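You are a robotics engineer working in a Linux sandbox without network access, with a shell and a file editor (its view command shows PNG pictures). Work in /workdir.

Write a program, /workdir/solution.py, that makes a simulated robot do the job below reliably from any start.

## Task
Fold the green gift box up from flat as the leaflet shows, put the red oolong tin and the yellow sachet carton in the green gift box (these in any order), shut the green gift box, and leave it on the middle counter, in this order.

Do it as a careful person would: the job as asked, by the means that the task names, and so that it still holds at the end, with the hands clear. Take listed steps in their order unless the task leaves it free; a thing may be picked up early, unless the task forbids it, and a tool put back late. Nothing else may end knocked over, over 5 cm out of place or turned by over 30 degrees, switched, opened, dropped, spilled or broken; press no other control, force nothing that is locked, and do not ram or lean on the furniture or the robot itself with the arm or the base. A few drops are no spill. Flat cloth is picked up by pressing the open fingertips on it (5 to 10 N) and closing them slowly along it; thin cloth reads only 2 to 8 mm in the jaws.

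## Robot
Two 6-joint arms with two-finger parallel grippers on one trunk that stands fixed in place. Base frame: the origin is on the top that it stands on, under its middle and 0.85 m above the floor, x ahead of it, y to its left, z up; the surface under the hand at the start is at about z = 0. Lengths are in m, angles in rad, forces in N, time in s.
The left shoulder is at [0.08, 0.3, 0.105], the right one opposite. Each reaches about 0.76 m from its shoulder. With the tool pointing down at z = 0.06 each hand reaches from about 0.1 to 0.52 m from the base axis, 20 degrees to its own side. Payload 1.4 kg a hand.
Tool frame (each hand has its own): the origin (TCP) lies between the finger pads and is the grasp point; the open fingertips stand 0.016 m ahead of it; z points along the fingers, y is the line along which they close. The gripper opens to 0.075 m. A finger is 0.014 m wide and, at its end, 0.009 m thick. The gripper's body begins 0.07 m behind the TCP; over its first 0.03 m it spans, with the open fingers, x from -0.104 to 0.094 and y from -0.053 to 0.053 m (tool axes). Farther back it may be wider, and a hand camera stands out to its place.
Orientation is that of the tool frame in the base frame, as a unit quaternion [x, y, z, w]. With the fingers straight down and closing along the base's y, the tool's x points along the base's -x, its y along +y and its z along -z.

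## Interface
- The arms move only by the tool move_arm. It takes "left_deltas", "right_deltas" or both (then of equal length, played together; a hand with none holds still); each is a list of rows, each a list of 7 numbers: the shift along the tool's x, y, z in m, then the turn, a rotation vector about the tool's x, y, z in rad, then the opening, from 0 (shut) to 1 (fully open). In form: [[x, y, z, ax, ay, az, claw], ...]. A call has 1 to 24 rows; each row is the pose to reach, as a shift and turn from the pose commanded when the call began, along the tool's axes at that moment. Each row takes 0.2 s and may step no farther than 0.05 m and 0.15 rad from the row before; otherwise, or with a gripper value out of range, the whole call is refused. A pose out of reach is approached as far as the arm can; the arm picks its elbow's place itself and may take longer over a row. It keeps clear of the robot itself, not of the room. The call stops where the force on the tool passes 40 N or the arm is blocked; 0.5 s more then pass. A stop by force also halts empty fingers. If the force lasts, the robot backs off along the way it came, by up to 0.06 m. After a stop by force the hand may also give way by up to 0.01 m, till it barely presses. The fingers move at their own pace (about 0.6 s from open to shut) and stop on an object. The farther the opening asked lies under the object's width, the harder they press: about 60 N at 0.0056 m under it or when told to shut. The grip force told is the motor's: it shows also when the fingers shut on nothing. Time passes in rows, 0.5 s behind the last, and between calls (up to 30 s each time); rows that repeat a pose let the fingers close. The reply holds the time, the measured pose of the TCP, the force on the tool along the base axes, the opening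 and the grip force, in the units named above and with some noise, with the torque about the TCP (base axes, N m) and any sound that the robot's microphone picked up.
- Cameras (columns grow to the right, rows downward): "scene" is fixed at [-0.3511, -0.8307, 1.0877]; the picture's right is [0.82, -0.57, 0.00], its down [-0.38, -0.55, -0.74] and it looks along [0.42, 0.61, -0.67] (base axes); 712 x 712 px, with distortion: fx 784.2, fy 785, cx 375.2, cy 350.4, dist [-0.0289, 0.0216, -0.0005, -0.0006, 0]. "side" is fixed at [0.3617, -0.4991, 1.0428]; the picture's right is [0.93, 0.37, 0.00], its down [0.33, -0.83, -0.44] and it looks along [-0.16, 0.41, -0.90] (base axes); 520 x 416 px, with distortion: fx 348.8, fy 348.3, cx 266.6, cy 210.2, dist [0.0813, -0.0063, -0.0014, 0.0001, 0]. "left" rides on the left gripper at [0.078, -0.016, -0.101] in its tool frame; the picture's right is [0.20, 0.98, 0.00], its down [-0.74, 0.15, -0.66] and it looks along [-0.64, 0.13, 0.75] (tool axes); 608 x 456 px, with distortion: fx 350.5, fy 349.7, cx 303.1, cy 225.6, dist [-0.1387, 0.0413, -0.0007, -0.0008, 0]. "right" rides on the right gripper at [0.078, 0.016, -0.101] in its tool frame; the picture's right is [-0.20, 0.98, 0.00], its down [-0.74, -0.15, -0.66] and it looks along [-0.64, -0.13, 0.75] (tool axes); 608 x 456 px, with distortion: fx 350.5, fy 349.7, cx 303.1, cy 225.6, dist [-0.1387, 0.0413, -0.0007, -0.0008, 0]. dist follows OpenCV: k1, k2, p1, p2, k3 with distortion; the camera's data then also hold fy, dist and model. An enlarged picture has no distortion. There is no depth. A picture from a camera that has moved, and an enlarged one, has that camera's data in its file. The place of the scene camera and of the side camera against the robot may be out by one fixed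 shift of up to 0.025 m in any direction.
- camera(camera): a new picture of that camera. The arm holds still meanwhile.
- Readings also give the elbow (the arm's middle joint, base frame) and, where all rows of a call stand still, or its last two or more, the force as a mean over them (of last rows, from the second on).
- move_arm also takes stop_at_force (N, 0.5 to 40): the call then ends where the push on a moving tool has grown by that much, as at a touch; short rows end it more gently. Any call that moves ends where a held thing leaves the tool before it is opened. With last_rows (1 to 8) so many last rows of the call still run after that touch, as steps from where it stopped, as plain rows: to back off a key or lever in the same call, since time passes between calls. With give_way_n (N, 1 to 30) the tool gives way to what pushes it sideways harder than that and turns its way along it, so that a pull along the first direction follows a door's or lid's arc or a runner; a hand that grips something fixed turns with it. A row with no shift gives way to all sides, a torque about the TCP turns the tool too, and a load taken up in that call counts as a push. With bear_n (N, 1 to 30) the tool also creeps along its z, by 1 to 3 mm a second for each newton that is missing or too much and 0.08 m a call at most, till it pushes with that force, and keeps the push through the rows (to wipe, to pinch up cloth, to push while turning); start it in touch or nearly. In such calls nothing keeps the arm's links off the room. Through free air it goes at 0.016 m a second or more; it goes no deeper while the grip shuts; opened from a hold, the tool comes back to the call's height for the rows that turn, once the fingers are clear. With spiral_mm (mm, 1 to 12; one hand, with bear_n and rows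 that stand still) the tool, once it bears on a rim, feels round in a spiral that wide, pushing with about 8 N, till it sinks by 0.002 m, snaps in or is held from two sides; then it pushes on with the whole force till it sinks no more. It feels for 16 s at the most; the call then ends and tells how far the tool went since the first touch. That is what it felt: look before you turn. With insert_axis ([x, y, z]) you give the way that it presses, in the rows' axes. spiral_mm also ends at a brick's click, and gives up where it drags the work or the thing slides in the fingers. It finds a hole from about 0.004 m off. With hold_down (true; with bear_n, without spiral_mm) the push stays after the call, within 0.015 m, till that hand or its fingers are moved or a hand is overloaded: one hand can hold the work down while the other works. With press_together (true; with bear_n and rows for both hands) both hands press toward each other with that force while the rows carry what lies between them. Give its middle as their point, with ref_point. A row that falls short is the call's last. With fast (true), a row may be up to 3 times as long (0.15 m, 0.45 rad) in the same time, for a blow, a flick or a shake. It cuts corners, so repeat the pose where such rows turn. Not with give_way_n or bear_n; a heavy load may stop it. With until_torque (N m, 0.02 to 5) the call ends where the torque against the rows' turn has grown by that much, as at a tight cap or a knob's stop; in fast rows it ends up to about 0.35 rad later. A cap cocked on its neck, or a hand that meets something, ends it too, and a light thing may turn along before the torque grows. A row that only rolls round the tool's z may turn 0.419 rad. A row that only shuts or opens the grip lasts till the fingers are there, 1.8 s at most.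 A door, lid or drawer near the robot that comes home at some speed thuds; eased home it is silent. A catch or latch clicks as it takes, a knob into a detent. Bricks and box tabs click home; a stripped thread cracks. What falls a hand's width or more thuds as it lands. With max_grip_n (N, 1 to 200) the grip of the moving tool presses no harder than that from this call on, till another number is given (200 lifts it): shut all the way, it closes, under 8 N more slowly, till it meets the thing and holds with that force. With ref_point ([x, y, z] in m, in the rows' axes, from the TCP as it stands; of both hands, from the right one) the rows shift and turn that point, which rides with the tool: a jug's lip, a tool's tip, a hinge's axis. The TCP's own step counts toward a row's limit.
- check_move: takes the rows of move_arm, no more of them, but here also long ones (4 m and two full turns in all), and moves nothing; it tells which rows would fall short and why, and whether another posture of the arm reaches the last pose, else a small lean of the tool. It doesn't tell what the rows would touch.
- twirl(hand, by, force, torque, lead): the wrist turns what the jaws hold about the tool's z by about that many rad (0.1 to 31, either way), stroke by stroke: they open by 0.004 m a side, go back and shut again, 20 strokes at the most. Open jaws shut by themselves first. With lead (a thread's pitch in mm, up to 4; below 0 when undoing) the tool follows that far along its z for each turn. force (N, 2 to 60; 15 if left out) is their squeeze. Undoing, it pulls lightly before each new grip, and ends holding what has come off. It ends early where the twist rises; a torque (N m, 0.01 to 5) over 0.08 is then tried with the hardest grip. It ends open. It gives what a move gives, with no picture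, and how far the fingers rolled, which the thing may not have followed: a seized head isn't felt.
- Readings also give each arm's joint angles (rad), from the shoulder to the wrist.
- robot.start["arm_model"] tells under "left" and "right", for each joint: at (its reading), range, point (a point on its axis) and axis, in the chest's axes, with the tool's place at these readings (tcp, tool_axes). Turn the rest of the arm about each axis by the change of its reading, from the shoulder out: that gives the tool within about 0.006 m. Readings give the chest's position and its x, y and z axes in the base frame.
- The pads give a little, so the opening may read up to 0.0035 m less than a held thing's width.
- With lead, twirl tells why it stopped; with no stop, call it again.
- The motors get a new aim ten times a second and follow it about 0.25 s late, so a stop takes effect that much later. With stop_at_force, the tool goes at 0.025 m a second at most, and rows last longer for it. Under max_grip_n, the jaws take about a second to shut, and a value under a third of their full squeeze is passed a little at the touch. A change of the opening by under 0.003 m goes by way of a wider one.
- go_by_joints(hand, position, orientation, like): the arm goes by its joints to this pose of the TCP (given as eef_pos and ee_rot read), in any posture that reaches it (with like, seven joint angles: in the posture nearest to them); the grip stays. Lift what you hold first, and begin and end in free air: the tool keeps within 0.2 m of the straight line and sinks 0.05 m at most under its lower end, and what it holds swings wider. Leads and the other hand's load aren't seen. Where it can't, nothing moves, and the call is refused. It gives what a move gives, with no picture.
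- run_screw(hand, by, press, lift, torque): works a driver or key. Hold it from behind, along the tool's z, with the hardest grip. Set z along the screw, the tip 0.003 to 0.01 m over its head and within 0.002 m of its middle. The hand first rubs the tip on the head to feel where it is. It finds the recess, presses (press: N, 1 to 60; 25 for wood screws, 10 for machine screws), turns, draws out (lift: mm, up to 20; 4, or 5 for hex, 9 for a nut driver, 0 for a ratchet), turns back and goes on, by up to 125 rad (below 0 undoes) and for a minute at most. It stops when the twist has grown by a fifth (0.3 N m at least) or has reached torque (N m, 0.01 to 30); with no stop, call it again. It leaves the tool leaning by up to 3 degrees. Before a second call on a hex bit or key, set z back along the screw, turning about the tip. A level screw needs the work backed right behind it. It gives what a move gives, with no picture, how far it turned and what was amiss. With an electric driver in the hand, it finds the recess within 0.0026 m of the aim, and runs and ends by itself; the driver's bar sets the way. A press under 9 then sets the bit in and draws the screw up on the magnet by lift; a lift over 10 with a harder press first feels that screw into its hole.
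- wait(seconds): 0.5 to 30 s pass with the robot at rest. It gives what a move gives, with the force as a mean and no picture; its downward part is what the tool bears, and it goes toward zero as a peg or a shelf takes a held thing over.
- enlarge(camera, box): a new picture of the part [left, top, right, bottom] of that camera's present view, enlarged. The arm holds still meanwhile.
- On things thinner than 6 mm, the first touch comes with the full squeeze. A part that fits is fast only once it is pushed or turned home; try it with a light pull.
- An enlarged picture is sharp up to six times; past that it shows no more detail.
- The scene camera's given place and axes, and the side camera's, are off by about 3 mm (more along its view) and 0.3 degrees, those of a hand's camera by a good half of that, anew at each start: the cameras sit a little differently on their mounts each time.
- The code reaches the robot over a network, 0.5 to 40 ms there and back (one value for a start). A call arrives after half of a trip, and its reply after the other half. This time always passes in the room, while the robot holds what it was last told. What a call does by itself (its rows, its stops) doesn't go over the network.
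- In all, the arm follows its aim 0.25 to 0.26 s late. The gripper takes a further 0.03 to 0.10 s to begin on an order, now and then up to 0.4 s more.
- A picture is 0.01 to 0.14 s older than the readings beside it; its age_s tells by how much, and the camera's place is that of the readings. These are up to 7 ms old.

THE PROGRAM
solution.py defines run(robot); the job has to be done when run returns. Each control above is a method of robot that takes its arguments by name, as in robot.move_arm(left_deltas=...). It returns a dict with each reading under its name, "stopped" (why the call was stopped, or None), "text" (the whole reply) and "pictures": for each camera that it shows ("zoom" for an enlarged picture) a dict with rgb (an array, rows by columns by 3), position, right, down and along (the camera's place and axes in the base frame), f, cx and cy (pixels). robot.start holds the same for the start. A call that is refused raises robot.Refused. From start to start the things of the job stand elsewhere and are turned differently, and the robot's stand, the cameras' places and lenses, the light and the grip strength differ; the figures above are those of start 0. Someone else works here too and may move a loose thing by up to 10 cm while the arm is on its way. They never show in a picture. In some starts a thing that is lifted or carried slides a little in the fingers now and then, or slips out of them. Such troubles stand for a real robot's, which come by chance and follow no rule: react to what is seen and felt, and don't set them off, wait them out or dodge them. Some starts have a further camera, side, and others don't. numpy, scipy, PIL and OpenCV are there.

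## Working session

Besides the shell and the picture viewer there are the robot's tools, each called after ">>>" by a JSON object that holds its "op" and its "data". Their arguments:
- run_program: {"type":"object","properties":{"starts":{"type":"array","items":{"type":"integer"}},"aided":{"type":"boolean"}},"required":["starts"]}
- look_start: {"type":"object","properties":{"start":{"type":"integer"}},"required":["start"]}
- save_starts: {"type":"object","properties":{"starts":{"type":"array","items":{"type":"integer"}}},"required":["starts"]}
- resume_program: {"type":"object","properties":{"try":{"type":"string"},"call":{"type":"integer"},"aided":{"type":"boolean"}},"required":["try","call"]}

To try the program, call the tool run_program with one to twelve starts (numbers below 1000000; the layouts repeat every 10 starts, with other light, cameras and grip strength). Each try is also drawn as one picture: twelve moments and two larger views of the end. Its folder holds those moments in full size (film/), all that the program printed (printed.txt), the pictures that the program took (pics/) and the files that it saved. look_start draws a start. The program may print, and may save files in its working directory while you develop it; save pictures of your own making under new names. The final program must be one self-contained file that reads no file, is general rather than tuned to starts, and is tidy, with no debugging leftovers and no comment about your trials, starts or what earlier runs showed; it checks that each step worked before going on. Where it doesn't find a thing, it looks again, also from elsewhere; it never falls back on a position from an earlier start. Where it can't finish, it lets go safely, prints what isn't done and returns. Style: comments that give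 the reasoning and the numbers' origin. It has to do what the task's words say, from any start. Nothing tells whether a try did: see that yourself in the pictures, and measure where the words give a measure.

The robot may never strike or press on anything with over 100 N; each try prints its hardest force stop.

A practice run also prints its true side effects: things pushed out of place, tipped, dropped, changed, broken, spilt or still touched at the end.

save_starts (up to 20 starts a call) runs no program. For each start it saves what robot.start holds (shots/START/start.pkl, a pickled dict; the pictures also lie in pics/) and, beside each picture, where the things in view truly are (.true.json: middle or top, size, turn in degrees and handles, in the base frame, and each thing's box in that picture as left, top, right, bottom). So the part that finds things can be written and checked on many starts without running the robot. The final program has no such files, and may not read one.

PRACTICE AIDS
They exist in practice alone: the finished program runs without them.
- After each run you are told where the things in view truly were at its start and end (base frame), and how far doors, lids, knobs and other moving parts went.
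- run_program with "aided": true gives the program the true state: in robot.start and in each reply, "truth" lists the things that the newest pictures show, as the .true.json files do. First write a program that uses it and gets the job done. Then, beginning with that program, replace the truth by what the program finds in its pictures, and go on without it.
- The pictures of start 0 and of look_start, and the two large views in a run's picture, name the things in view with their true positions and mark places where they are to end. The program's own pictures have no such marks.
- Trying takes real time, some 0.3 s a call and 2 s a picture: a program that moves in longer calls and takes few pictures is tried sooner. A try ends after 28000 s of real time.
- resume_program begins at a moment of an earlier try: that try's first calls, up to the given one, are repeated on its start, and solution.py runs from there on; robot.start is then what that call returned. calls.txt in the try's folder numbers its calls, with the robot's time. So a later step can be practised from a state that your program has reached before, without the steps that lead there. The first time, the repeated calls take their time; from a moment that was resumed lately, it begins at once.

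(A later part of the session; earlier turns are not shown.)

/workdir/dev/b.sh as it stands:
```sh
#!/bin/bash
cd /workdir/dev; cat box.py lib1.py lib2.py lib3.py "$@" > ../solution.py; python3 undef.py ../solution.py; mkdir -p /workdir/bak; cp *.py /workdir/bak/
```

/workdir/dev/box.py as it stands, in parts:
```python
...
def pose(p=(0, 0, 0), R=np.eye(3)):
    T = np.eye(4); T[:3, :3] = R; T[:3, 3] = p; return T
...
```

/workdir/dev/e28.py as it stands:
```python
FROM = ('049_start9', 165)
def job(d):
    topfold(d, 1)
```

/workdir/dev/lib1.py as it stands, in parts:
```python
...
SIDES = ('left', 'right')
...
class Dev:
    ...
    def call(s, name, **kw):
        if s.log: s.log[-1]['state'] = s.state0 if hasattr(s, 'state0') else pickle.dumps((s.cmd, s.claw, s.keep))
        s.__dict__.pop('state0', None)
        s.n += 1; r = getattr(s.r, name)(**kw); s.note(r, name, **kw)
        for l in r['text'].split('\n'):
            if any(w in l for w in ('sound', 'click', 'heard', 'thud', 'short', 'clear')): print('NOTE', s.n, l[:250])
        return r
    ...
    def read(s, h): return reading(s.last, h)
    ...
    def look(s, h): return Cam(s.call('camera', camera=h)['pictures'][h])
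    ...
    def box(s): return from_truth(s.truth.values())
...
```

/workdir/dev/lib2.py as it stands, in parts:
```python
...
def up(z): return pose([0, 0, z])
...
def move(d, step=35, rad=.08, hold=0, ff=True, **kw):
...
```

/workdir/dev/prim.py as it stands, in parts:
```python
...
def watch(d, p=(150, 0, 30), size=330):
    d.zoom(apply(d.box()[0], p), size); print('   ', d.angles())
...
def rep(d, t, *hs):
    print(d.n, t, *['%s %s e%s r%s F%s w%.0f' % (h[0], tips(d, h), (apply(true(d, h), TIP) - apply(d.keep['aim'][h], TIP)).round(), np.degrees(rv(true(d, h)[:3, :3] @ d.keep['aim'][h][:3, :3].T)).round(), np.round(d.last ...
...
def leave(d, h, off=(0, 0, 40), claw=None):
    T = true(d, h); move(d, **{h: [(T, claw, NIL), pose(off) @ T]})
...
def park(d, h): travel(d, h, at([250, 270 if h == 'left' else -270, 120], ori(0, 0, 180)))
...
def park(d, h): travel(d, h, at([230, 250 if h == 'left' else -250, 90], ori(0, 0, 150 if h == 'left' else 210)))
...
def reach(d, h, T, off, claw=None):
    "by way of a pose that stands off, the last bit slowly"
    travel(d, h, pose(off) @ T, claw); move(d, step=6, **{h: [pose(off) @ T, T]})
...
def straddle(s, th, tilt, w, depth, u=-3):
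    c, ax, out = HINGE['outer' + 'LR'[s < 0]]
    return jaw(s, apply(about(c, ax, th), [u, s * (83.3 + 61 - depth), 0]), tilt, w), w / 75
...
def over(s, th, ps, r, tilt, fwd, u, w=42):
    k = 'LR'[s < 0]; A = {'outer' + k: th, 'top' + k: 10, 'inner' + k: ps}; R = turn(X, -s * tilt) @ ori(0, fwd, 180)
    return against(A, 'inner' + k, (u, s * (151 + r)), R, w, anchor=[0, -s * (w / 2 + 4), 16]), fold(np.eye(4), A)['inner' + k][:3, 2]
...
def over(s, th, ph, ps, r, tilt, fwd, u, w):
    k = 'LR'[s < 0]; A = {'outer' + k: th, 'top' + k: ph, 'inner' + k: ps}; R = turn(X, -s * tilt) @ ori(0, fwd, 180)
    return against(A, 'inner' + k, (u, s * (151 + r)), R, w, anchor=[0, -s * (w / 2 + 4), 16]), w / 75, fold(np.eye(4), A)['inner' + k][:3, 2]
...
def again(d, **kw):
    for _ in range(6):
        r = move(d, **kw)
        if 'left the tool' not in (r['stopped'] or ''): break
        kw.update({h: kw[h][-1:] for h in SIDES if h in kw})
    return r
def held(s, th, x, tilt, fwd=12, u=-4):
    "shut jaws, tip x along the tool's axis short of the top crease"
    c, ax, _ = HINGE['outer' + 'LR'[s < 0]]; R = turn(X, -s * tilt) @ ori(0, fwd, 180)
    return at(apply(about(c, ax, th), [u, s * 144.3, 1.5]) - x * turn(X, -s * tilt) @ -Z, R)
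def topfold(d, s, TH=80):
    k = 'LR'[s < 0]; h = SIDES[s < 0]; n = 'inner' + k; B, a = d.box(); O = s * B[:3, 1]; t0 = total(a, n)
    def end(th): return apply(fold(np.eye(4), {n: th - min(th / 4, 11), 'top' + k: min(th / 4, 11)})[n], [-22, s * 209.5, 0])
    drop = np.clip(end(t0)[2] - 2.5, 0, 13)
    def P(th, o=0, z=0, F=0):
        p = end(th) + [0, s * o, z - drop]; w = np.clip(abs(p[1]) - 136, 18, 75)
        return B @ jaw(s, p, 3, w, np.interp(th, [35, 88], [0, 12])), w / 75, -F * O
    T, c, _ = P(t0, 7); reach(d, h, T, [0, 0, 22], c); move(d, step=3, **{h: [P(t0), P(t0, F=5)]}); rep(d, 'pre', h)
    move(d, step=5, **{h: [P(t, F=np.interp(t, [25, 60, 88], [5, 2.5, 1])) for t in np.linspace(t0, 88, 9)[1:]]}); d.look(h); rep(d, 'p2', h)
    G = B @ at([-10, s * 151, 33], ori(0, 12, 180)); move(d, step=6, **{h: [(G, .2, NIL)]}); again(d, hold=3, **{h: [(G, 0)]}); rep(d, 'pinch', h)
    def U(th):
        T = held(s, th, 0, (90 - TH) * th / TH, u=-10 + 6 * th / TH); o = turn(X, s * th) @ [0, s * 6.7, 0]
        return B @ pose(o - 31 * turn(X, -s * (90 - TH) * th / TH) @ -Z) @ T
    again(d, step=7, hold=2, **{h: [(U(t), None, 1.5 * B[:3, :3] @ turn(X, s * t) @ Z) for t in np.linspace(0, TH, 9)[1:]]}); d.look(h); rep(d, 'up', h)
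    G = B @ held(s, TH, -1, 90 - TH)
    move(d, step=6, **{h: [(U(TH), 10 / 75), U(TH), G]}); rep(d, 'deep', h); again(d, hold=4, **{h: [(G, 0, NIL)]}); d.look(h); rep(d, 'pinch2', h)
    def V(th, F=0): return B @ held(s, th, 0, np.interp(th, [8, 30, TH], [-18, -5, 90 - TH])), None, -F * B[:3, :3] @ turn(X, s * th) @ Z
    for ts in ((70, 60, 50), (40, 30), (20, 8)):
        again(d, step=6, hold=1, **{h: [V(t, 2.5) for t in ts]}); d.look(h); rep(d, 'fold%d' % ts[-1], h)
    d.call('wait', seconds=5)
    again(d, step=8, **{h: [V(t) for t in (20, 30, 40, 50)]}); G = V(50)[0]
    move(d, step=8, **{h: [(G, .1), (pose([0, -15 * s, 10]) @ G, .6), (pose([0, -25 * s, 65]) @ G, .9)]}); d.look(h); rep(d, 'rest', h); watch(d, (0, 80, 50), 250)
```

```bash
cd /workdir/dev; python3 - <<'E'
s=open('prim.py').read()
s=s.replace("G = B @ held(s, TH, -1, 90 - TH)\n","G = B @ held(s, TH, -1, 90 - TH, 20)\n")
s=s.replace("np.interp(th, [8, 30, TH], [-18, -5, 90 - TH])), None","np.interp(th, [8, 30, TH], [-12, -3, 90 - TH]), 20), None")
open('prim.py','w').write(s)
E
./b.sh prim.py e28.py; cat box.py lib1.py lib2.py
```

```text
built
import cv2
import numpy as np
from scipy.spatial.transform import Rotation as Rot
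CARD = 3.0
def _both(half): return half + [(u, -v) for u, v in half[::-1]]
def _panels():
    notch = [(-112.5 + 11 * np.cos(a), 11 * np.sin(a)) for a in np.radians([15, 45, 70, 90])]
    P = {'floor': (None, None, _both([(-51.4, 83.3), (51.4, 83.3)])),
         'front': ('floor', (-51.4, 0), _both(notch + [(-112.5, 80), (-51.4, 80)])),
         'back': ('floor', (51.4, 0), _both([(51.4, 80), (112.5, 80)])),
         'lid': ('back', (112.5, 0), _both([(112.5, 72.3), (212.1, 72.3)])),
         'tuck': ('lid', (212.1, 0), _both([(212.1, 67), (246, 67), (253.7, 65.5), (260.1, 61.1), (264.5, 54.7), (266, 47)]))}
    ear = [(54.5, 80), (54.5, 123), (58.5, 127.3), (93.5, 127.3), (108, 103), (109.7, 80)]
    wing = [(114, 72.3), (118, 87), (127, 100), (140, 112), (155.5, 122.5), (185.5, 122.5), (204, 72.3)]
    for s, k in ((1, 'L'), (-1, 'R')):
        m = lambda pts, t=1: [(t * u, s * v) for u, v in pts]
        P['fear' + k] = ('front', (0, s * 80), m(ear, -1))
        P['bear' + k] = ('back', (0, s * 80), m(ear))
        P['wing' + k] = ('lid', (0, s * 72.3), m(wing))
        P['outer' + k] = ('floor', (0, s * 83.3), m([(-52, 83.3), (-52, 144.3), (52, 144.3), (52, 83.3)]))
        P['top' + k] = ('outer' + k, (0, s * 144.3), m([(-48.5, 144.3), (-48.5, 151), (48.5, 151), (48.5, 144.3)]))
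        P['inner' + k] = ('top' + k, (0, s * 151), m([(-48.2, 151), (-45, 209.5), (-10, 209.5), (-8, 212.5), (8, 212.5), (10, 209.5), (45, 209.5), (48.2, 151)]))
    return P
PANELS = _panels(); NAMES = list(PANELS); HINGES = NAMES[1:]
def pose(p=(0, 0, 0), R=np.eye(3)):
    T = np.eye(4); T[:3, :3] = R; T[:3, 3] = p; return T
def rot(v): return cv2.Rodrigues(np.asarray(v, float))[0]
def apply(T, P): return np.asarray(P, float) @ T[:3, :3].T + T[:3, 3]
def inv(T): return pose(-T[:3, :3].T @ T[:3, 3], T[:3, :3].T)
def flat_pose(x, y, yaw): return pose((x, y, 0), rot([0, 0, np.radians(yaw)]))
def hinge(n):
    c = np.array([*PANELS[n][1], CARD / 2]); out = np.sign([c[0], c[1], 0])
    return c, np.cross(out, [0, 0, 1.]), out
HINGE = {n: hinge(n) for n in HINGES}
def fold(B, ang):
    T = {'floor': B}
    for n in HINGES:
        c, a, _ = HINGE[n]; R = rot(a * np.radians(ang.get(n, 0)))
        T[n] = T[PANELS[n][0]] @ pose(c - R @ c, R)
    return T
RES = 4
def _raster():
    im = np.full((460 * RES, 400 * RES), 255, np.uint8)
    for i, n in enumerate(NAMES):
        cv2.fillPoly(im, [np.round(((np.array(PANELS[n][2]) + [120, 230]) * RES - .5) * 16).astype(np.int32)], i, shift=4)
    return im
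RASTER = _raster()
def label(u, v):
    return RASTER[np.clip((v + 230) * RES, 0, 460 * RES - 1).astype(int), np.clip((u + 120) * RES, 0, 400 * RES - 1).astype(int)]
def cast(T, eye, D):
    "first face along each ray: distance, panel (-1 none), and whether it is a printed face (else a cut edge)"
    t = np.full(len(D), np.inf); who = np.full(len(D), -1); face = np.zeros(len(D), bool)
    for i, n in enumerate(NAMES):
        R = T[n][:3, :3]; e = (eye - T[n][:3, 3]) @ R; d = D @ R
        dz = np.where(abs(d[:, 2]) < 1e-9, 1e-9, d[:, 2])
        for z, out in ((CARD, 1), (0, -1)):
            s = (z - e[2]) / dz
            hit = (s > 0) & (s < t) & (label(e[0] + s * d[:, 0], e[1] + s * d[:, 1]) == i)
            t[hit] = s[hit]; who[hit] = i; face[hit] = (e[2] - z) * out > 0
    return t, who, face
def _rims(step=3.):
    out = []
    for i, n in enumerate(NAMES):
        poly = np.array(PANELS[n][2], float)
        for a, b in zip(poly, np.roll(poly, -1, 0)):
            L = np.linalg.norm(b - a)
            if L < 6: continue
            t = (b - a) / L; k = max(1, int((L - 3) / step))
            for s in 1.5 + (np.arange(k) + .5) * (L - 3) / k:
                p = a + t * s; m = np.array([-t[1], t[0]])
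                if label(*(p + m * .8)) == i: m = -m
                if label(*(p + m * .8)) == 255: out.append((i, *p, *m))
    return np.array(out)
RIMS = _rims()
class Cam:
    def __init__(s, c):
        s.rgb = c['rgb']; s.T = pose(np.array(c['position']) * 1e3, Rot.from_matrix(np.c_[c['right'], c['down'], c['along']]).as_matrix())
        s.f = np.array([c['f'], c.get('fy', c['f'])]); s.c = np.array([c['cx'], c['cy']]); s.k = np.array(c.get('dist', [0] * 5), float)
        s.size = np.array(s.rgb.shape[1::-1])
    def pix(s, P, T=None):
        Q = apply(inv(s.T if T is None else T), P); z = np.maximum(Q[..., 2], 1e-6)
        x, y = np.clip(Q[..., 0] / z, -1.6, 1.6), np.clip(Q[..., 1] / z, -1.6, 1.6)
        k1, k2, p1, p2, k3 = s.k; r = x * x + y * y; g = 1 + r * (k1 + r * (k2 + r * k3))
        return np.stack([x * g + 2 * p1 * x * y + p2 * (r + 2 * x * x), y * g + p1 * (r + 2 * y * y) + 2 * p2 * x * y], -1) * s.f + s.c
    def rays(s, uv, T=None):
        q = cv2.undistortPoints(((np.asarray(uv, float) - s.c) / s.f).reshape(-1, 1, 2), np.eye(3), s.k)[:, 0]
        D = np.c_[q, np.ones(len(q))] @ (s.T if T is None else T)[:3, :3].T
        return D / np.linalg.norm(D, axis=1)[:, None]
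def edges(cam, C, T):
    "visible rim points where a printed face borders on something that is not green"
    eye = C[:3, 3]; idx = RIMS[:, 0].astype(int); M = np.array([T[n] for n in NAMES])[idx]
    ez = np.einsum('ij,ij->i', eye - M[:, :3, 3], M[:, :3, 2])
    L = np.c_[RIMS[:, 1:3], np.where(ez > CARD / 2, CARD, 0)]; N = np.c_[RIMS[:, 3:], np.zeros(len(L))]
    P = np.einsum('ijk,ik->ij', M[:, :3, :3], L) + M[:, :3, 3]; N = np.einsum('ijk,ik->ij', M[:, :3, :3], N)
    uv = cam.pix(P, C); t = cam.pix(P + np.cross(N, M[:, :3, 2]), C) - uv
    n = np.c_[-t[:, 1], t[:, 0]] / (np.linalg.norm(t, axis=1)[:, None] + 1e-9)
    n *= np.sign(np.sum(n * (cam.pix(P + N, C) - uv), 1))[:, None]
    ok = (uv > 5).all(1) & (uv < cam.size - 6).all(1) & (np.linalg.norm(t, axis=1) > .1)
    idx, L, P, uv, n = idx[ok], L[ok], P[ok], uv[ok], n[ok]
    if not len(idx): return idx, L, uv, n
    _, who, face = cast(T, eye, cam.rays(uv - 2.5 * n, C)); ok = (who == idx) & face
    _, who, face = cast(T, eye, cam.rays(uv + 2 * n, C)); ok &= ~face
    return idx[ok], L[ok], uv[ok], n[ok]
def greenness(rgb):
    f = rgb.astype(np.float32) + 4
    return np.log(f[..., 1]) - .5 * np.log(f[..., 0] * f[..., 2]), f[..., 1] - .5 * (f[..., 0] + f[..., 2])
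def seek(g, ch, uv, n, k):
    s = np.arange(-k - 4, k + 4.1, .5); Q = (uv[:, None] + s[None, :, None] * n[:, None]).astype(np.float32)
    G, C = (cv2.remap(im, Q[..., 0], Q[..., 1], 1, borderMode=cv2.BORDER_REPLICATE) for im in (g, ch))
    e = (C[:, 6:-10] - C[:, 10:-6]) * (G[:, 3:-13] - G[:, 13:-3] > .5) * (1 - .4 * abs(s[8:-8]) / k)
    i = np.argmax(e, 1); r = np.arange(len(i))[:, None]; j = i[:, None] + np.arange(3, 13)
    w = np.maximum(C[r, j] - C[r, j + 1], 0) ** 2 + 1e-9
    return np.sum(w * (s[j] + .25), 1) / w.sum(1), e[r[:, 0], i] > 0
def fitcam(cam, B, ang, piv, ks=(30, 18, 10, 6, 4, 4)):
    "true camera pose against a known box"
    from scipy.optimize import least_squares
    T = fold(B, ang); g, ch = greenness(cam.rgb); g = np.clip(g / .25, 0, 1); x = np.zeros(6)
    def C(x): R = rot(x[3:]); return pose(piv - R @ piv + x[:3], R) @ cam.T
    for k in ks:
        idx, L, uv, n = edges(cam, C(x), T)
        if len(idx) < 10: return cam.T, x, 9, 0, uv
        d, ok = seek(g, ch, uv, n, k)
        M = np.array([T[m] for m in NAMES])[idx[ok]]; P = np.einsum('ijk,ik->ij', M[:, :3, :3], L[ok]) + M[:, :3, 3]
        tg = (uv + d[:, None] * n)[ok]; n = n[ok]
        r = least_squares(lambda x: np.r_[np.sum((cam.pix(P, C(x)) - tg) * n, 1), x[:3] / 10, x[3:] / .1], x, loss='cauchy', f_scale=max(.7, k / 6), x_scale=[1] * 3 + [.005] * 3); x = r.x
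    return C(x), x, np.median(abs(r.fun)), int(ok.sum()), uv
TRUE = {'front wall': 'front', 'back wall': 'back', 'lid': 'lid', 'tuck flap': 'tuck'}
for _s, _k in (('left', 'L'), ('right', 'R')):
    TRUE.update({_s + ' ' + a: b + _k for a, b in (('front ear', 'fear'), ('back ear', 'bear'), ('lid wing', 'wing'), ('outer wall', 'outer'), ('wall top', 'top'), ('inner wall', 'inner'))})
def from_truth(things):
    th = {t['name']: t for t in things}; b = th['green gift box']
    return flat_pose(b['centre'][0] * 1e3, b['centre'][1] * 1e3, b['yaw'] + 90), {v: th['green gift box ' + k]['now'] for k, v in TRUE.items() if 'green gift box ' + k in th}
import json, pickle, time, glob
np.set_printoptions(precision=1, suppress=True, linewidth=200)
SIDES = ('left', 'right')
X, Y, Z = np.eye(3)
def unit(v): return np.asarray(v, float) / np.linalg.norm(v)
def turn(axis, deg): return rot(unit(axis) * np.radians(deg))
def rv(R): return Rot.from_matrix(R).as_rotvec()
def tool(z, x):
    z = unit(z); x = unit(x - z * np.dot(x, z)); return np.c_[x, np.cross(z, x), z]
def lean(d, t): return unit(d) * np.sin(np.radians(t)) - Z * np.cos(np.radians(t))
def at(p, R, tip=(0, 0, 16)): return pose(np.asarray(p, float) - R @ tip, R)
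def about(c, axis, deg): R = turn(axis, deg); return pose(c - R @ c, R)
def mix(A, B, f): return pose(A[:3, 3] + f * (B[:3, 3] - A[:3, 3]), A[:3, :3] @ rot(f * rv(A[:3, :3].T @ B[:3, :3])))
def reading(r, h): return pose(np.array(r[h + '_eef_pos']) * 1e3, Rot.from_quat(r[h + '_ee_rot']).as_matrix())
FOOT = {'left': np.array([60., 300, 105]), 'right': np.array([60., -300, 105])}
L1, L2, BEND, L4, L5, OFF = 264., 252.3, .2403, 74., 166.4, 43.9
LO = np.array([-2.58, -1.5359, .0349, -1.5359, -1.5359, -2.0595]); HI = np.array([2.58, 2.0595, 3.0543, 1.5359, 1.5359, 2.0595])
def rz(a): c, s = np.cos(a), np.sin(a); return np.array([[c, -s, 0], [s, c, 0], [0, 0, 1]])
def ry(a): c, s = np.cos(a), np.sin(a); return np.array([[c, 0, s], [0, 1, 0], [-s, 0, c]])
def rx(a): c, s = np.cos(a), np.sin(a); return np.array([[1, 0, 0], [0, c, -s], [0, s, c]])
def canon(h, j):
    m = -1 if h == 'left' else 1
    return np.array([m * j[0], j[1], j[3], j[4], m * (j[5] - np.pi / 2), m * j[6]])
def fk(h, q, full=False):
    A = rz(q[0]); S = FOOT[h] + A @ [20, 0, 0]
    E = S + A @ ry(q[1]) @ [0, 0, L1]
    W = E + A @ ry(q[1] + q[2] - BEND) @ [0, 0, L2]
    B = A @ ry(q[1] + q[2] + q[3]); P5 = W + B @ [0, 0, L4]
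    R = B @ rx(q[4]) @ rz(q[5]); p = P5 + R @ [OFF, 0, L5]
    return (pose(p, R), S, E, W, P5, A, B) if full else pose(p, R)
def ik(h, T):
    p, R = T[:3, 3], T[:3, :3]
    P5 = p - R @ [OFF, 0, L5] - FOOT[h]
    q1 = np.arctan2(P5[1], P5[0]); M = rz(-q1) @ R
    q5 = -np.arcsin(M[1, 2]); pitch = np.arctan2(M[0, 2], M[2, 2]) % (2 * np.pi)
    q6 = np.arctan2(M[1, 0], M[1, 1])
    r = np.hypot(P5[0], P5[1]) - 20 - L4 * np.sin(pitch); z = P5[2] - L4 * np.cos(pitch)
    c = (r * r + z * z - L1 * L1 - L2 * L2) / (2 * L1 * L2)
    e = np.arccos(np.clip(c, -1, 1)); q2 = np.arctan2(r, z) - np.arctan2(L2 * np.sin(e), L1 + L2 * np.cos(e))
    q = np.array([q1, q2, e + BEND, pitch - q2 - e - BEND, q5, q6])
    return q, min(np.min(q - LO), np.min(HI - q), (.97 - c) * 4)
class Short(Exception): pass
class Dev:
    def __init__(s, robot):
        s.s0 = robot.start; s.r = robot; s.log = []; s.n = 0; s.last = robot.start; s.truth = {}; s.keep = {}
        s.cmd = {h: reading(robot.start, h) for h in SIDES}; s.claw = {h: 1. for h in SIDES}
        s.note(robot.start, 'start')
    def note(s, r, what, **kw):
        if 'left_eef_pos' in r: s.last = r
        for t in r.get('truth', []) or []: s.truth[t['name']] = t
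        e = {k: v for k, v in r.items() if k != 'pictures'}
        e.update(what=what, n=s.n, kw=kw, state=pickle.dumps((s.cmd, s.claw, s.keep)), pics=list(r.get('pictures', {})))
        s.log.append(e)
    def save(s): pickle.dump(s.log, open('log.pkl', 'wb'))
    def call(s, name, **kw):
        if s.log: s.log[-1]['state'] = s.state0 if hasattr(s, 'state0') else pickle.dumps((s.cmd, s.claw, s.keep))
        s.__dict__.pop('state0', None)
        s.n += 1; r = getattr(s.r, name)(**kw); s.note(r, name, **kw)
        for l in r['text'].split('\n'):
            if any(w in l for w in ('sound', 'click', 'heard', 'thud', 'short', 'clear')): print('NOTE', s.n, l[:250])
        return r
    def mark(s): s.__dict__.setdefault('state0', pickle.dumps((s.cmd, s.claw, s.keep)))
    def read(s, h): return reading(s.last, h)
    def width(s, h): return s.last[h + '_gripper_width'] * 1e3
    def show(s, h, tag=''):
        C, M = s.cmd[h], s.read(h)
        print(s.n, tag, h[0], 't%.0f' % s.last['time_s'], 'at', M[:3, 3], 'lag', M[:3, 3] - C[:3, 3], np.degrees(rv(M[:3, :3] @ C[:3, :3].T)), 'F', np.round(s.last[h + '_wrist_force']), 'w%.1f' % s.width(h), 'g%.0f' % s.last[h + '_finger_force'], (s.last['stopped'] or '')[:80])
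    def joints(s, h, T):
        s.state0 = pickle.dumps((s.cmd, s.claw, s.keep)); s.cmd[h] = T.copy()
        return s.call('go_by_joints', hand=h, position=(T[:3, 3] / 1e3).tolist(), orientation=Rot.from_matrix(T[:3, :3]).as_quat().tolist())
    def go(s, step=40, rad=.14, hold=0, **kw):
        ways = {h: kw.pop(h) for h in SIDES if h in kw}; rows = {h: [] for h in ways}
        cur = {h: (s.cmd[h], s.claw[h]) for h in ways}
        for i in range(len(next(iter(ways.values())))):
            nxt = {}
            for h in ways:
                w = ways[h][i]; w = w if isinstance(w, tuple) else (w, None)
                nxt[h] = tuple(c if x is None else x for c, x in zip(cur[h], w))
            k = max(1, *[int(np.ceil(max(np.linalg.norm(nxt[h][0][:3, 3] - cur[h][0][:3, 3]) / step, np.linalg.norm(rv(cur[h][0][:3, :3].T @ nxt[h][0][:3, :3])) / rad) - 1e-9)) for h in ways])
            for j in range(1, k + 1):
                for h in ways: rows[h].append((mix(cur[h][0], nxt[h][0], j / k), cur[h][1] + j / k * (nxt[h][1] - cur[h][1])))
            cur = nxt
        for h in ways: rows[h] += [rows[h][-1]] * hold
        for a in range(0, len(next(iter(rows.values()))), 24):
            args = {}; s.mark()
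            for h in ways:
                part = rows[h][a:a + 24]; I = inv(s.cmd[h])
                args[h + '_deltas'] = [[*map(float, (I @ T)[:3, 3] / 1e3), *map(float, rv((I @ T)[:3, :3])), float(np.clip(c, 0, 1))] for T, c in part]
                s.cmd[h], s.claw[h] = part[-1]
            r = s.call('move_arm', **args, **kw)
            if 'out of reach' in r['text']: raise Short()
            if r['stopped']:
                print('STOP', s.n, r['stopped'][:130])
                for h in (SIDES if '40 N' in r['stopped'] else ways): s.cmd[h] = s.read(h)
                break
        return r
    def look(s, h): return Cam(s.call('camera', camera=h)['pictures'][h])
    def zoom(s, p, size=200, cam='scene'):
        c = Cam(s.s0['pictures'][cam]); x, y = c.pix(np.array(p, float)); k = c.f[0] * size / np.linalg.norm(p - c.T[:3, 3]) / 2; W, H = c.size
        return s.call('enlarge', camera=cam, box=[int(max(0, x - k)), int(max(0, y - k * H / W)), int(min(W, x + k)), int(min(H, y + k * H / W))])
    def box(s): return from_truth(s.truth.values())
    def changed(s, a):
        old = s.__dict__.setdefault('shown', {}); new = {n: v for n, v in sorted(a.items()) if abs(v - old.get(n, 0)) > 1.4}; old.update(new)
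        return ' '.join('%s=%.0f' % x for x in new.items())
    def angles(s):
        B, a = s.box(); b = s.truth['green gift box']
        return '%s %.0f t%s | ' % (np.array(b['centre']) * 1e3, b['yaw'] + 90, b['tilt']) + s.changed(a)
def resume(robot, name, n):
    f = glob.glob('/workdir/runs/%s*' % name)[0]; log = pickle.load(open(f + '/log.pkl', 'rb'))
    d = Dev.__new__(Dev); d.r = robot; d.n = n; d.log = [x for x in log if x['n'] <= n]; d.truth = {}
    d.cmd, d.claw, d.keep = pickle.loads(d.log[-1]['state'])
    for x in d.log:
        if 'left_eef_pos' in x: d.last = x
        for t in x.get('truth', []) or []: d.truth[t['name']] = t
    d.s0 = pickle.load(open('/workdir/shots/%s/start.pkl' % f.split('start')[-1].split('_')[0], 'rb'))
    return d
SLACK = np.radians([.35, .2, .35, 1.35, .52, .48])
GIVE = 1 / np.array([200, 400, 280, 14, 15, 10.])
TIP = np.array([0, 0, 16.]); NIL = np.zeros(3)
def up(z): return pose([0, 0, z])
def D(a): return np.array([np.cos(np.radians(a)), np.sin(np.radians(a)), 0])
def ori(az, t, cam): return turn(np.cross(D(az), Z), t) @ tool(-Z, D(cam))
def gravq(h, q):
    T, S, E, W, P5, A, B = fk(h, q, True); ax = [Z, A[:, 1], A[:, 1], A[:, 1], B[:, 0], T[:3, 2]]; pt = [FOOT[h], S, E, W, P5, P5]
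    ms = [(1.2, (S + E) / 2, 2), (1., (E + W) / 2, 3), (.5, (W + P5) / 2, 4), (.4, P5, 5), (.8, P5 + T[:3, 2] * 70, 6)]
    return np.array([sum(9.81 * m * ((p - pt[j])[0] * ax[j][1] - (p - pt[j])[1] * ax[j][0]) for m, p, k in ms if j < k) / 1e3 for j in range(6)])
def off(h, y, q): return np.radians(y[:6] + np.r_[0, y[9:13], 0] * gravq(h, q))
def stand(h, y): R = rot(np.radians([*y[16:18], 0])); return pose(FOOT[h] - R @ FOOT[h] + y[13:16], R)
def real(h, y, q): return stand(h, y) @ fk(h, q + off(h, y, q))
def levers(h, q):
    T, S, E, W, P5, A, B = fk(h, q, True); ax = np.array([Z, A[:, 1], A[:, 1], A[:, 1], B[:, 0], T[:3, 2]])
    return np.cross(ax, apply(T, TIP) - np.array([FOOT[h], S, E, W, P5, P5])) / 1e3
def flex(y): return np.radians([0, *y[9:13], 0])
def load(d, h):
    "joint torques beyond friction, from how far the joints trail their command"
    e = ik(h, d.cmd[h])[0] - ik(h, d.read(h))[0]; return np.sign(e) * np.maximum(abs(e) - SLACK, 0) / GIVE
def true(d, h):
    y = d.keep['cal'][h]; return real(h, y, ik(h, d.read(h))[0] - flex(y) * load(d, h))
def way(w): w = w if isinstance(w, tuple) else (w,); return w + (None,) * (3 - len(w))
def move(d, step=35, rad=.08, hold=0, ff=True, **kw):
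    "waypoints: pose or (pose, claw, force that the tip is to exert); None keeps the last"
    ways = {h: kw.pop(h) for h in SIDES if h in kw}; rows = {h: [] for h in ways}; K = d.keep; d.mark()
    for h in ways: K.setdefault('aim', {}).setdefault(h, true(d, h)); K.setdefault('dir', {}).setdefault(h, np.zeros(6)); K.setdefault('F', {}).setdefault(h, NIL)
    cur = {h: (K['aim'][h], d.claw[h], K['F'][h]) for h in ways}
    for i in range(len(next(iter(ways.values())))):
        nxt = {h: tuple(c if x is None else x for c, x in zip(cur[h], way(ways[h][i]))) for h in ways}
        k = max(1, *[int(np.ceil(max(np.linalg.norm(nxt[h][0][:3, 3] - cur[h][0][:3, 3]) / step, np.linalg.norm(rv(cur[h][0][:3, :3].T @ nxt[h][0][:3, :3])) / rad, np.linalg.norm((nxt[h][2] - cur[h][2]) * np.array([1, 1, .2])) / 2) - 1e-9)) for h in ways])
        for j in range(1, k + 1):
            for h in ways: rows[h].append((mix(cur[h][0], nxt[h][0], j / k), *[cur[h][m] + j / k * (nxt[h][m] - cur[h][m]) for m in (1, 2)]))
        cur = nxt
    out = {}
    for h in ways:
        y = K['cal'][h]; qr = K.setdefault('q', {}).get(h, ik(h, d.read(h))[0]); e = K['dir'][h]; out[h] = []; low = 9
        for T, c, F in rows[h]:
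            q, m = ik(h, inv(stand(h, y)) @ T); q = q - off(h, y, q)
            go = abs(q - qr) > .0015
            e = np.where(go, np.sign(q - qr), e * .5); qr = np.where(go, q, qr)
            q = q + e * SLACK * ff + (GIVE + flex(y)) * (levers(h, q) @ F); low = min(low, m + .1, (HI - q).min(), (q - LO).min())
            out[h].append((fk(h, q), c))
        if low < .03: print('!! reach', h, round(low, 2))
        K['dir'][h] = e; K['aim'][h] = cur[h][0]; K['F'][h] = cur[h][2]; K['q'][h] = qr
    r = d.go(step=49, rad=.148, hold=hold, **out, **kw)
    if r['stopped']:
        for h in (SIDES if '40 N' in r['stopped'] else ways): K['aim'][h] = true(d, h); K['F'][h] = NIL
    return r
def lifted(h, T, z):
    for k in range(12):
        U = up(max(0, z - T[2, 3])) @ T; rad = unit((U[:3, 3] - FOOT[h]) * [1, 1, 0])
        U[:3, :3] = turn(np.cross(rad, Z), 4 * k) @ U[:3, :3]
        if ik(h, U)[1] > .12: return U
    return U
def travel(d, h, T, claw=None, up=100):
    "up, over by joints, down"
    A = d.keep.get('aim', {}).get(h, true(d, h)); a, b = lifted(h, A, up), lifted(h, T, up); qa, qb = ik(h, a)[0], ik(h, b)[0]
    if np.linalg.norm(A[:3, 3] - T[:3, 3]) < 60: return move(d, **{h: [(T, claw)]})
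    n = int(np.ceil(max(np.linalg.norm(a[:3, 3] - b[:3, 3]) / 33, np.linalg.norm(rv(a[:3, :3].T @ b[:3, :3])) / .075))) + 1; mid = []
    for f in np.linspace(0, 1, n)[1:]:
        M = fk(h, qa + f * (qb - qa)); M[2, 3] = a[2, 3] + f * (b[2, 3] - a[2, 3]); mid.append((M, claw))
    return move(d, **{h: [a] + mid + [(T, claw)]})
def home(d, h, z=130): travel(d, h, pose([300, 290 if h == 'left' else -290, 130], np.diag([-1., 1, -1])), up=z)
def seen(d, h):
    "box pose in this hand's calibrated frame (truth angles)"
    cam = d.look(h); M = d.read(h); T = true(d, h)
    cam.T = T @ pose(d.keep['cal'][h][6:9]) @ inv(M) @ cam.T
    B, a = d.box(); C, x, m, n, uv = fitcam(cam, B, a, T[:3, 3], ks=(14, 8, 5, 4))
    print(d.n, 'seen', h[0], x[:3], np.degrees(x[3:]), '%.2f' % m, n)
    return pose(-x[:3]) @ B if m < .5 and n > 30 else B
```

>>> {"op": "resume_program", "data": {"try": "049_start9", "call": 165, "aided": true}}

```text
start 9: the program ran to its end; ended at 358 s after 23 calls; force stops 0; side effects: gift box is still touched; picture: runs/059_start9/film.png
truly, at the start (base frame, m): green gift box middle [0.133, 0.069, 0.002], turned -102.0 degrees; red oolong tin middle [0.289, 0.321, 0.009], turned 114.0 degrees; green gift box inside top [0.137, 0.068, 0.003], turned -102.0 degrees; yellow sachet carton middle [0.372, -0.156, 0.009], turned 23.0 degrees; middle counter top [0.23, 0.02, 0.0], turned -90.0 degrees; gift box leaflet middle [0.504, 0.117, 0.133], turned -90.0 degrees; green gift box left lid wing middle [0.311, 0.128, 0.002], turned to 0.0 degrees (shut 90.0, open 0.0); green gift box left back ear middle [0.233, 0.153, 0.002], turned to 0.0 degrees (shut 90.0, open 0.0); green gift box left inner wall middle [0.17,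 0.246, 0.002], turned to -0.0 degrees (shut 90.0, open 0.0); green gift box left wall top middle [0.163, 0.213, 0.002], turned to -0.0 degrees (shut 90.0, open 0.0); green gift box left outer wall middle [0.156, 0.18, 0.002], turned to -0.0 degrees (shut 90.0, open 0.0); green gift box right lid wing middle [0.273, -0.057, 0.002], turned to 0.0 degrees (shut 90.0, open 0.0); green gift box tuck flap middle [0.367, 0.02, 0.002], turned to -0.0 degrees (shut 90.0, open 0.0); green gift box lid middle [0.292, 0.035, 0.002], turned to -0.0 degrees (shut 90.0, open 0.0); green gift box back wall middle [0.213, 0.052, 0.002], turned to -0.0 degrees (shut 90.0, open 0.0); green gift box right back ear middle [0.191, -0.048, 0.002], turned to 0.0 degrees (shut 90.0, open 0.0)
truly, at the end (base frame, m): green gift box middle [0.241, -0.038, 0.002], turned -91.0 degrees; red oolong tin middle [0.299, 0.338, 0.009], turned 126.0 degrees; green gift box inside top [0.245, -0.038, 0.003], turned -91.0 degrees; yellow sachet carton middle [0.372, -0.156, 0.009], turned 23.0 degrees; middle counter top [0.23, 0.02, 0.0], turned -90.0 degrees; green gift box right outer wall middle [0.239, -0.152, 0.002], turned to 0.0 degrees (shut 90.0, open 0.0); green gift box left inner wall middle [0.244, 0.097, 0.068], turned to 12.5 degrees (shut 90.0, open 0.0); green gift box right front ear middle [0.177, -0.139, 0.029], turned to -10.7 degrees (shut 90.0, open 0.0); green gift box right back ear middle [0.299, -0.142, 0.029], turned to 0.0 degrees (shut 90.0, open 0.0); green gift box front wall middle [0.183, -0.037, 0.031], turned to 77.1 degrees (shut 90.0, open 0.0); green gift box back wall middle [0.302, -0.039, 0.031], turned to 72.1 degrees (shut 90.0, open 0.0); green gift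 box left front ear middle [0.206, 0.048, 0.035], turned to 75.9 degrees (shut 90.0, open 0.0); green gift box left lid wing middle [0.329, 0.054, 0.107], turned to 0.2 degrees (shut 90.0, open 0.0); green gift box left wall top middle [0.244, 0.099, 0.035], turned to 52.8 degrees (shut 90.0, open 0.0); green gift box left back ear middle [0.282, 0.045, 0.036], turned to 80.1 degrees (shut 90.0, open 0.0); green gift box left outer wall middle [0.243, 0.072, 0.017], turned to 29.4 degrees (shut 90.0, open 0.0)
truly, parts that move: green gift box left lid wing turns from 90 (shut) to 0 (open) degrees: 0 at the start, 0 to 0.2 on the way, 0.2 at the end; green gift box left back ear turns from 90 (shut) to 0 (open) degrees: 0 at the start, 0 to 85.9 on the way, 80.1 at the end; green gift box left inner wall turns from 90 (shut) to 0 (open) degrees: -0 at the start, -6.6 to 73.8 on the way, 12.5 at the end; green gift box left wall top turns from 90 (shut) to 0 (open) degrees: -0 at the start, -1.4 to 98.6 on the way, 52.8 at the end; green gift box left outer wall turns from 90 (shut) to 0 (open) degrees: -0 at the start, -0 to 80.7 on the way, 29.4 at the end; green gift box right lid wing turns from 90 (shut) to 0 (open) degrees: 0 at the start, -5.3 to 0 on the way, -5.3 at the end; green gift box tuck flap turns from 90 (shut) to 0 (open) degrees: -0 at the start, -0 to -0 on the way, -0 at the end; green gift box lid turns from 90 (shut) to 0 (open) degrees: -0 at the start, -0.3 to -0 on the way, -0.3 at the end
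168 pre l [-18.7 173.2   4.8] e[ 3.  1. -1.] r[ 1. -1. -0.] F[ 0.  7. -1.] w72 [241. -38.   2.] 0 t0 | back=72 bearL=80 fearL=76 fearR=-11 front=80 innerL=16 tuck=50 wingR=-5
170 p2 l [-20.5 144.6  49.8] e[ 1. -1.  1.] r[-0. -1. -0.] F[ 4. -2.  2.] w19 [241. -38.   2.] 0 t0 | innerL=64 outerL=8 topL=16
172 pinch l [-10.4 152.1  32.3] e[-0.  1. -1.] r[ 0.  0. -0.] F[ 0.  1. -1.] w2 [241. -38.   2.] 0 t0 | innerL=74 outerL=4 topL=13
174 up l [-11.3 101.   97.5] e[-5.  2. -1.] r[ 1.  1. -1.] F[-5.  6. -7.] w2 [242. -37.   4.] -1 t2 | bearL=85 fearL=86 front=77 innerL=3 outerL=78 outerR=2 topL=-1
175 deep l [-7.1 93.6 60.5] e[-1. -0. -0.] r[-0. -0. -1.] F[ 3. -1.  2.] w10 [241. -38.   2.] -1 t0 | innerL=9 outerR=0
177 pinch2 l [-6.3 94.1 60.3] e[-1.  1. -0.] r[ 0. -0. -1.] F[ 0.  2. -0.] w2 [241. -38.   2.] -1 t0 | innerL=1 outerL=81
179 fold50 l [ -7.3 122.3  48. ] e[-1. -0. -0.] r[-0.  0. -0.] F[-2. -1.  5.] w2 [241. -38.   2.] -1 t0 | bearL=80 fearL=77 innerL=-2 outerL=52 topL=38
181 fold30 l [ -7.1 137.6  30.2] e[-1.  2. -2.] r[ 1. -0. -1.] F[0. 0. 6.] w3 [241. -38.   2.] -1 t0 | innerL=-7 outerL=28 topL=72
183 fold8 l [ -7.3 143.7  12.7] e[-1.  0.  3.] r[ 0. -0. -1.] F[0. 5. 5.] w2 [241. -38.   2.] -1 t0 | innerL=-4 outerL=8 topL=99
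187 rest l [ -7.5  98.7 112.8] e[-2.  1. -0.] r[ 1.  0. -0.] F[-1.  5. -4.] w68 [241. -38.   2.] -1 t0 | innerL=12 outerL=29 topL=53
    [241. -38.   2.] -1 t0 |
```

```bash
cd /workdir/dev
cat >> prim.py <<'E'
def roll3(d, s, free):
    k = 'LR'[s < 0]; h = SIDES[s < 0]; B, a = d.box()
    def W(*x, F=0): T, c = straddle(s, *x); return B @ T, c, -s * F * B[:3, 1]
    t0 = a['outer' + k] - 10; T, c, _ = W(t0, 46, 75, -18); reach(d, h, T, [0, 8 * s, 8], c); move(d, step=8, **{h: [W(t0, 46, 75, 12)]}); rep(d, 'in', h)
    move(d, step=8, hold=1, **{h: [W(t, 46, 75, 11, F=2) for t in (35, 50, 65, 75, 90)]}); d.look(h); rep(d, 'up', h)
    again(d, step=6, hold=2, **{h: [W(90, 46, 46, 10, F=1), W(90, 35, 38, 12, F=1)]}); d.look(h); rep(d, 'w38', h)
    again(d, step=6, hold=2, **{h: [W(90, 20, 36, 24)]}); d.look(h); rep(d, 'w36', h)
    free()
    for x in ((8, 30, 30), (0, 22, 34), (0, 14, 36), (0, 9, 38), (0, 3, 38)):
        again(d, step=6, hold=3, **{h: [W(90, *x)]}); d.look(h); rep(d, 'roll g%.0f' % d.last[h + '_finger_force'], h)
    G = W(90, 0, 9, 38)[0]
    again(d, hold=5, **{h: [(G, .3)]}); rep(d, 'loose', h); again(d, hold=5, **{h: [(G, .8)]}); rep(d, 'open', h)
    move(d, hold=1, **{h: [(up(60) @ G, .8)]}); d.call('wait', seconds=3); d.look(h); rep(d, 'away', h); watch(d, (0, 0, 50), 380)
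E
cat > e29.py <<'E'
FROM = ('059_start9', 188)
def job(d):
    roll3(d, 1, lambda: (leave(d, 'right', (0, -10, 60)), park(d, 'right')))
E
./b.sh prim.py e29.py; tail -3 ../runs/059_start9/calls.txt; cat e27.py e24.py
```

```text
built
186 358.2 s move_arm
187 358.3 s camera
188 358.3 s enlarge
FROM = ('049_start9', 165)
def job(d):
    lift(d, 'left', 'innerL', -25, RI(1), (45, 72), N=6, wait=3, rest=38)
    side(d, 1, lambda: (leave(d, 'right', (0, -10, 15)), park(d, 'right')))
FROM = ('050_start9', 204)
def job(d):
    roll(d, 1, lambda: (leave(d, 'right', (0, -10, 15)), park(d, 'right')))
```

>>> {"op": "resume_program", "data": {"try": "059_start9", "call": 188, "aided": true}}

```text
start 9: the program ran to its end; ended at 395 s after 27 calls; force stops 0; side effects: none; picture: runs/060_start9/film.png
truly, at the start (base frame, m): green gift box middle [0.133, 0.069, 0.002], turned -102.0 degrees; red oolong tin middle [0.289, 0.321, 0.009], turned 114.0 degrees; green gift box inside top [0.137, 0.068, 0.003], turned -102.0 degrees; yellow sachet carton middle [0.372, -0.156, 0.009], turned 23.0 degrees; middle counter top [0.23, 0.02, 0.0], turned -90.0 degrees; gift box leaflet middle [0.504, 0.117, 0.133], turned -90.0 degrees; green gift box left lid wing middle [0.311, 0.128, 0.002], turned to 0.0 degrees (shut 90.0, open 0.0); green gift box left back ear middle [0.233, 0.153, 0.002], turned to 0.0 degrees (shut 90.0, open 0.0); green gift box left inner wall middle [0.17, 0.246, 0.002], turned to -0.0 degrees (shut 90.0, open 0.0); green gift box left wall top middle [0.163, 0.213, 0.002], turned to -0.0 degrees (shut 90.0, open 0.0); green gift box left outer wall middle [0.156, 0.18, 0.002], turned to -0.0 degrees (shut 90.0, open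 0.0); green gift box right lid wing middle [0.273, -0.057, 0.002], turned to 0.0 degrees (shut 90.0, open 0.0); green gift box tuck flap middle [0.367, 0.02, 0.002], turned to -0.0 degrees (shut 90.0, open 0.0); green gift box lid middle [0.292, 0.035, 0.002], turned to -0.0 degrees (shut 90.0, open 0.0); green gift box back wall middle [0.213, 0.052, 0.002], turned to -0.0 degrees (shut 90.0, open 0.0); green gift box right back ear middle [0.191, -0.048, 0.002], turned to 0.0 degrees (shut 90.0, open 0.0)
truly, at the end (base frame, m): green gift box middle [0.244, -0.036, 0.016], turned -89.0 degrees; red oolong tin middle [0.299, 0.338, 0.009], turned 126.0 degrees; green gift box inside top [0.248, -0.036, 0.016], turned -89.0 degrees; yellow sachet carton middle [0.376, -0.156, 0.009], turned 22.0 degrees; middle counter top [0.23, 0.02, 0.0], turned -90.0 degrees; green gift box left inner wall middle [0.266, 0.063, 0.102], turned to 83.9 degrees (shut 90.0, open 0.0); green gift box left wall top middle [0.258, 0.066, 0.073], turned to -57.4 degrees (shut 90.0, open 0.0); green gift box left front ear middle [0.199, 0.043, 0.064], turned to 92.9 degrees (shut 90.0, open 0.0); green gift box left outer wall middle [0.25, 0.055, 0.043], turned to 76.6 degrees (shut 90.0, open 0.0); green gift box left back ear middle [0.308, 0.045, 0.035], turned to 91.9 degrees (shut 90.0, open 0.0); green gift box right inner wall middle [0.245, -0.217, 0.015], turned to 0.6 degrees (shut 90.0, open 0.0); green gift box front wall middle [0.18, -0.036, 0.056], turned to 47.6 degrees (shut 90.0, open 0.0); green gift box right wall top middle [0.245, -0.184, 0.015], turned to 0.8 degrees (shut 90.0, open 0.0); green gift box right front ear middle [0.179, -0.139, 0.055], turned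 to -7.6 degrees (shut 90.0, open 0.0); green gift box right outer wall middle [0.245, -0.15, 0.016], turned to -2.6 degrees (shut 90.0, open 0.0); green gift box back wall middle [0.321, -0.035, 0.016], turned to 41.9 degrees (shut 90.0, open 0.0)
truly, parts that move: green gift box left lid wing turns from 90 (shut) to 0 (open) degrees: 0 at the start, 0 to 0.2 on the way, 0.2 at the end; green gift box left back ear turns from 90 (shut) to 0 (open) degrees: 0 at the start, 0 to 154.6 on the way, 91.9 at the end; green gift box left inner wall turns from 90 (shut) to 0 (open) degrees: -0 at the start, -6.6 to 146 on the way, 83.9 at the end; green gift box left wall top turns from 90 (shut) to 0 (open) degrees: -0 at the start, -128.1 to 98.6 on the way, -57.4 at the end; green gift box left outer wall turns from 90 (shut) to 0 (open) degrees: -0 at the start, -0 to 131.7 on the way, 76.6 at the end; green gift box right lid wing turns from 90 (shut) to 0 (open) degrees: 0 at the start, -5.3 to 0 on the way, -5.3 at the end; green gift box tuck flap turns from 90 (shut) to 0 (open) degrees: -0 at the start, -0 to -0 on the way, -0 at the end; green gift box lid turns from 90 (shut) to 0 (open) degrees: -0 at the start, -0.3 to -0 on the way, -0.3 at the end
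191 in l [ -3.4 103.4  42.1] e[-0. -1. -1.] r[ 0. -0. -0.] F[-2.  3.  1.] w75 [241. -38.   2.] -1 t0 | back=72 bearL=80 fearL=76 fearR=-11 front=77 innerL=12 outerL=29 topL=53 tuck=50 wingR=-5
193 up l [-6.1 62.7 76.1] e[-3.  4. -2.] r[ 2. -0. -1.] F[-3. 10.  2.] w75 [241. -38.   2.] -1 t0 | bearL=88 fearL=89 innerL=52 outerL=88 topL=-8
195 w38 l [-1.9 51.6 82.3] e[  1. -18.  21.] r[-5. -1. -2.] F[-4.  7.  9.] w60 [241. -38.   2.] -1 t0 | back=68 bearL=134 fearL=143 front=71 innerL=76 outerL=102 topL=-54
197 w36 l [-1.1 34.7 69.1] e[  1. -33.  24.] r[-8. -1. -1.] F[-7.  2. 16.] w60 [241. -38.   2.] -1 t0 | back=53 bearL=155 fearL=156 fearR=-8 front=54 outerL=116 topL=-57
201 roll g57 l [-2.1 24.8 59.6] e[  1. -45.  25.] r[-11.  -1.  -2.] F[-6. -2. 19.] w60 [242. -38.   2.] -1 t0 | back=39 fearR=-5 front=40 innerL=79 outerL=125 topL=-59
203 roll g55 l [-1.4 24.5 48.7] e[  2. -49.  20.] r[-11.  -1.  -1.] F[-6. -5. 20.] w59 [242. -38.   2.] -1 t0 | back=30 bearL=146 fearL=146 fearR=-3 front=30 innerL=134 outerL=129 topL=-110
205 roll g53 l [-2.4 26.  47.9] e[  8. -48.  21.] r[-13.  -1.  -0.] F[-8. -6. 22.] w59 [249. -34.   2.] -1 t0 | innerL=138 topL=-116
207 roll g52 l [-1.5 24.3 46.9] e[  9. -51.  22.] r[-13.  -2.  -0.] F[-10.  -5.  24.] w59 [249. -33.   2.] -1 t0 | back=27 fearL=144 front=26 innerL=142 outerL=131 topL=-124
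209 roll g51 l [-1.8 23.8 46.2] e[  8. -54.  22.] r[-14.  -2.  -0.] F[-8. -6. 26.] w58 [249. -33.   2.] -1 t0 | front=24 innerL=144 topL=-128
210 loose l [-2.2 23.  47.2] e[  8. -52.  23.] r[-13.  -2.  -0.] F[-4. -4. 20.] w58 [249. -33.   2.] -1 t0 | fearL=142 innerL=146
211 open l [-13.6  68.3  24.8] e[-1. -3.  0.] r[-1.  0.  0.] F[ 0. -2.  2.] w60 [251. -29.   2.] -1 t1 | back=40 bearL=92 fearL=93 fearR=-8 front=47 innerL=111 outerL=84 outerR=-2 topL=-51
214 away l [-4.4 81.9 83.5] e[-1.  4. -1.] r[1. 1. 0.] F[-1. -2. -1.] w60 [244. -36.  16.] 1 t15 | back=42 innerL=84 outerL=77 topL=-57
    [244. -36.  16.] 1 t15 |
```

```bash
cd /workdir/dev; cat >> prim.py <<'E'
def roll4(d, s, free):
    k = 'LR'[s < 0]; h = SIDES[s < 0]; n = 'inner' + k; B, a = d.box()
    def V(*x): T, c, m = over(s, *x); return B @ T, c, 1.2 * B[:3, :3] @ m
    def W(*x, F=0): T, c = straddle(s, *x); return B @ T, c, -s * F * B[:3, 1]
    x0 = (a['outer' + k], a['top' + k], a[n], 26, 40, 12, -5, 44); T, c, _ = V(*x0); reach(d, h, pose([0, 7 * s, 0]) @ T, [0, 12 * s, 8], c); rep(d, 'under', h)
    move(d, step=7, **{h: [V(*x0), V(45, 56, 15, 26, 40, 18, -4, 44), V(60, 60, 18, 26, 40, 24, -3, 44)]}); d.look(h); rep(d, 'over', h)
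    move(d, step=7, **{h: [V(75, 63, 20, 26, 40, 28, -2, 44), V(89, 66, 22, 26, 38, 30, -2, 42)]}); d.look(h); rep(d, 'over', h)
    again(d, step=6, hold=2, **{h: [W(90, 32, 38, 14, F=1)]}); d.look(h); rep(d, 'w38', h)
    again(d, step=6, hold=2, **{h: [W(90, 20, 36, 24)]}); d.look(h); rep(d, 'w36', h)
    free()
    for x in ((8, 30, 30), (0, 22, 34), (0, 14, 36), (0, 9, 38), (0, 3, 38)):
        again(d, step=6, hold=3, **{h: [W(90, *x)]}); d.look(h); rep(d, 'roll g%.0f' % d.last[h + '_finger_force'], h)
    G = W(90, 0, 9, 38)[0]
    again(d, hold=5, **{h: [(G, .3)]}); rep(d, 'loose', h); again(d, hold=5, **{h: [(G, .8)]}); rep(d, 'open', h)
    move(d, hold=1, **{h: [(up(60) @ G, .8)]}); d.call('wait', seconds=3); d.look(h); rep(d, 'away', h); watch(d, (0, 0, 50), 380)
E
sed -i 's/roll3/roll4/' e29.py; ./b.sh prim.py e29.py
```

```text
built
```

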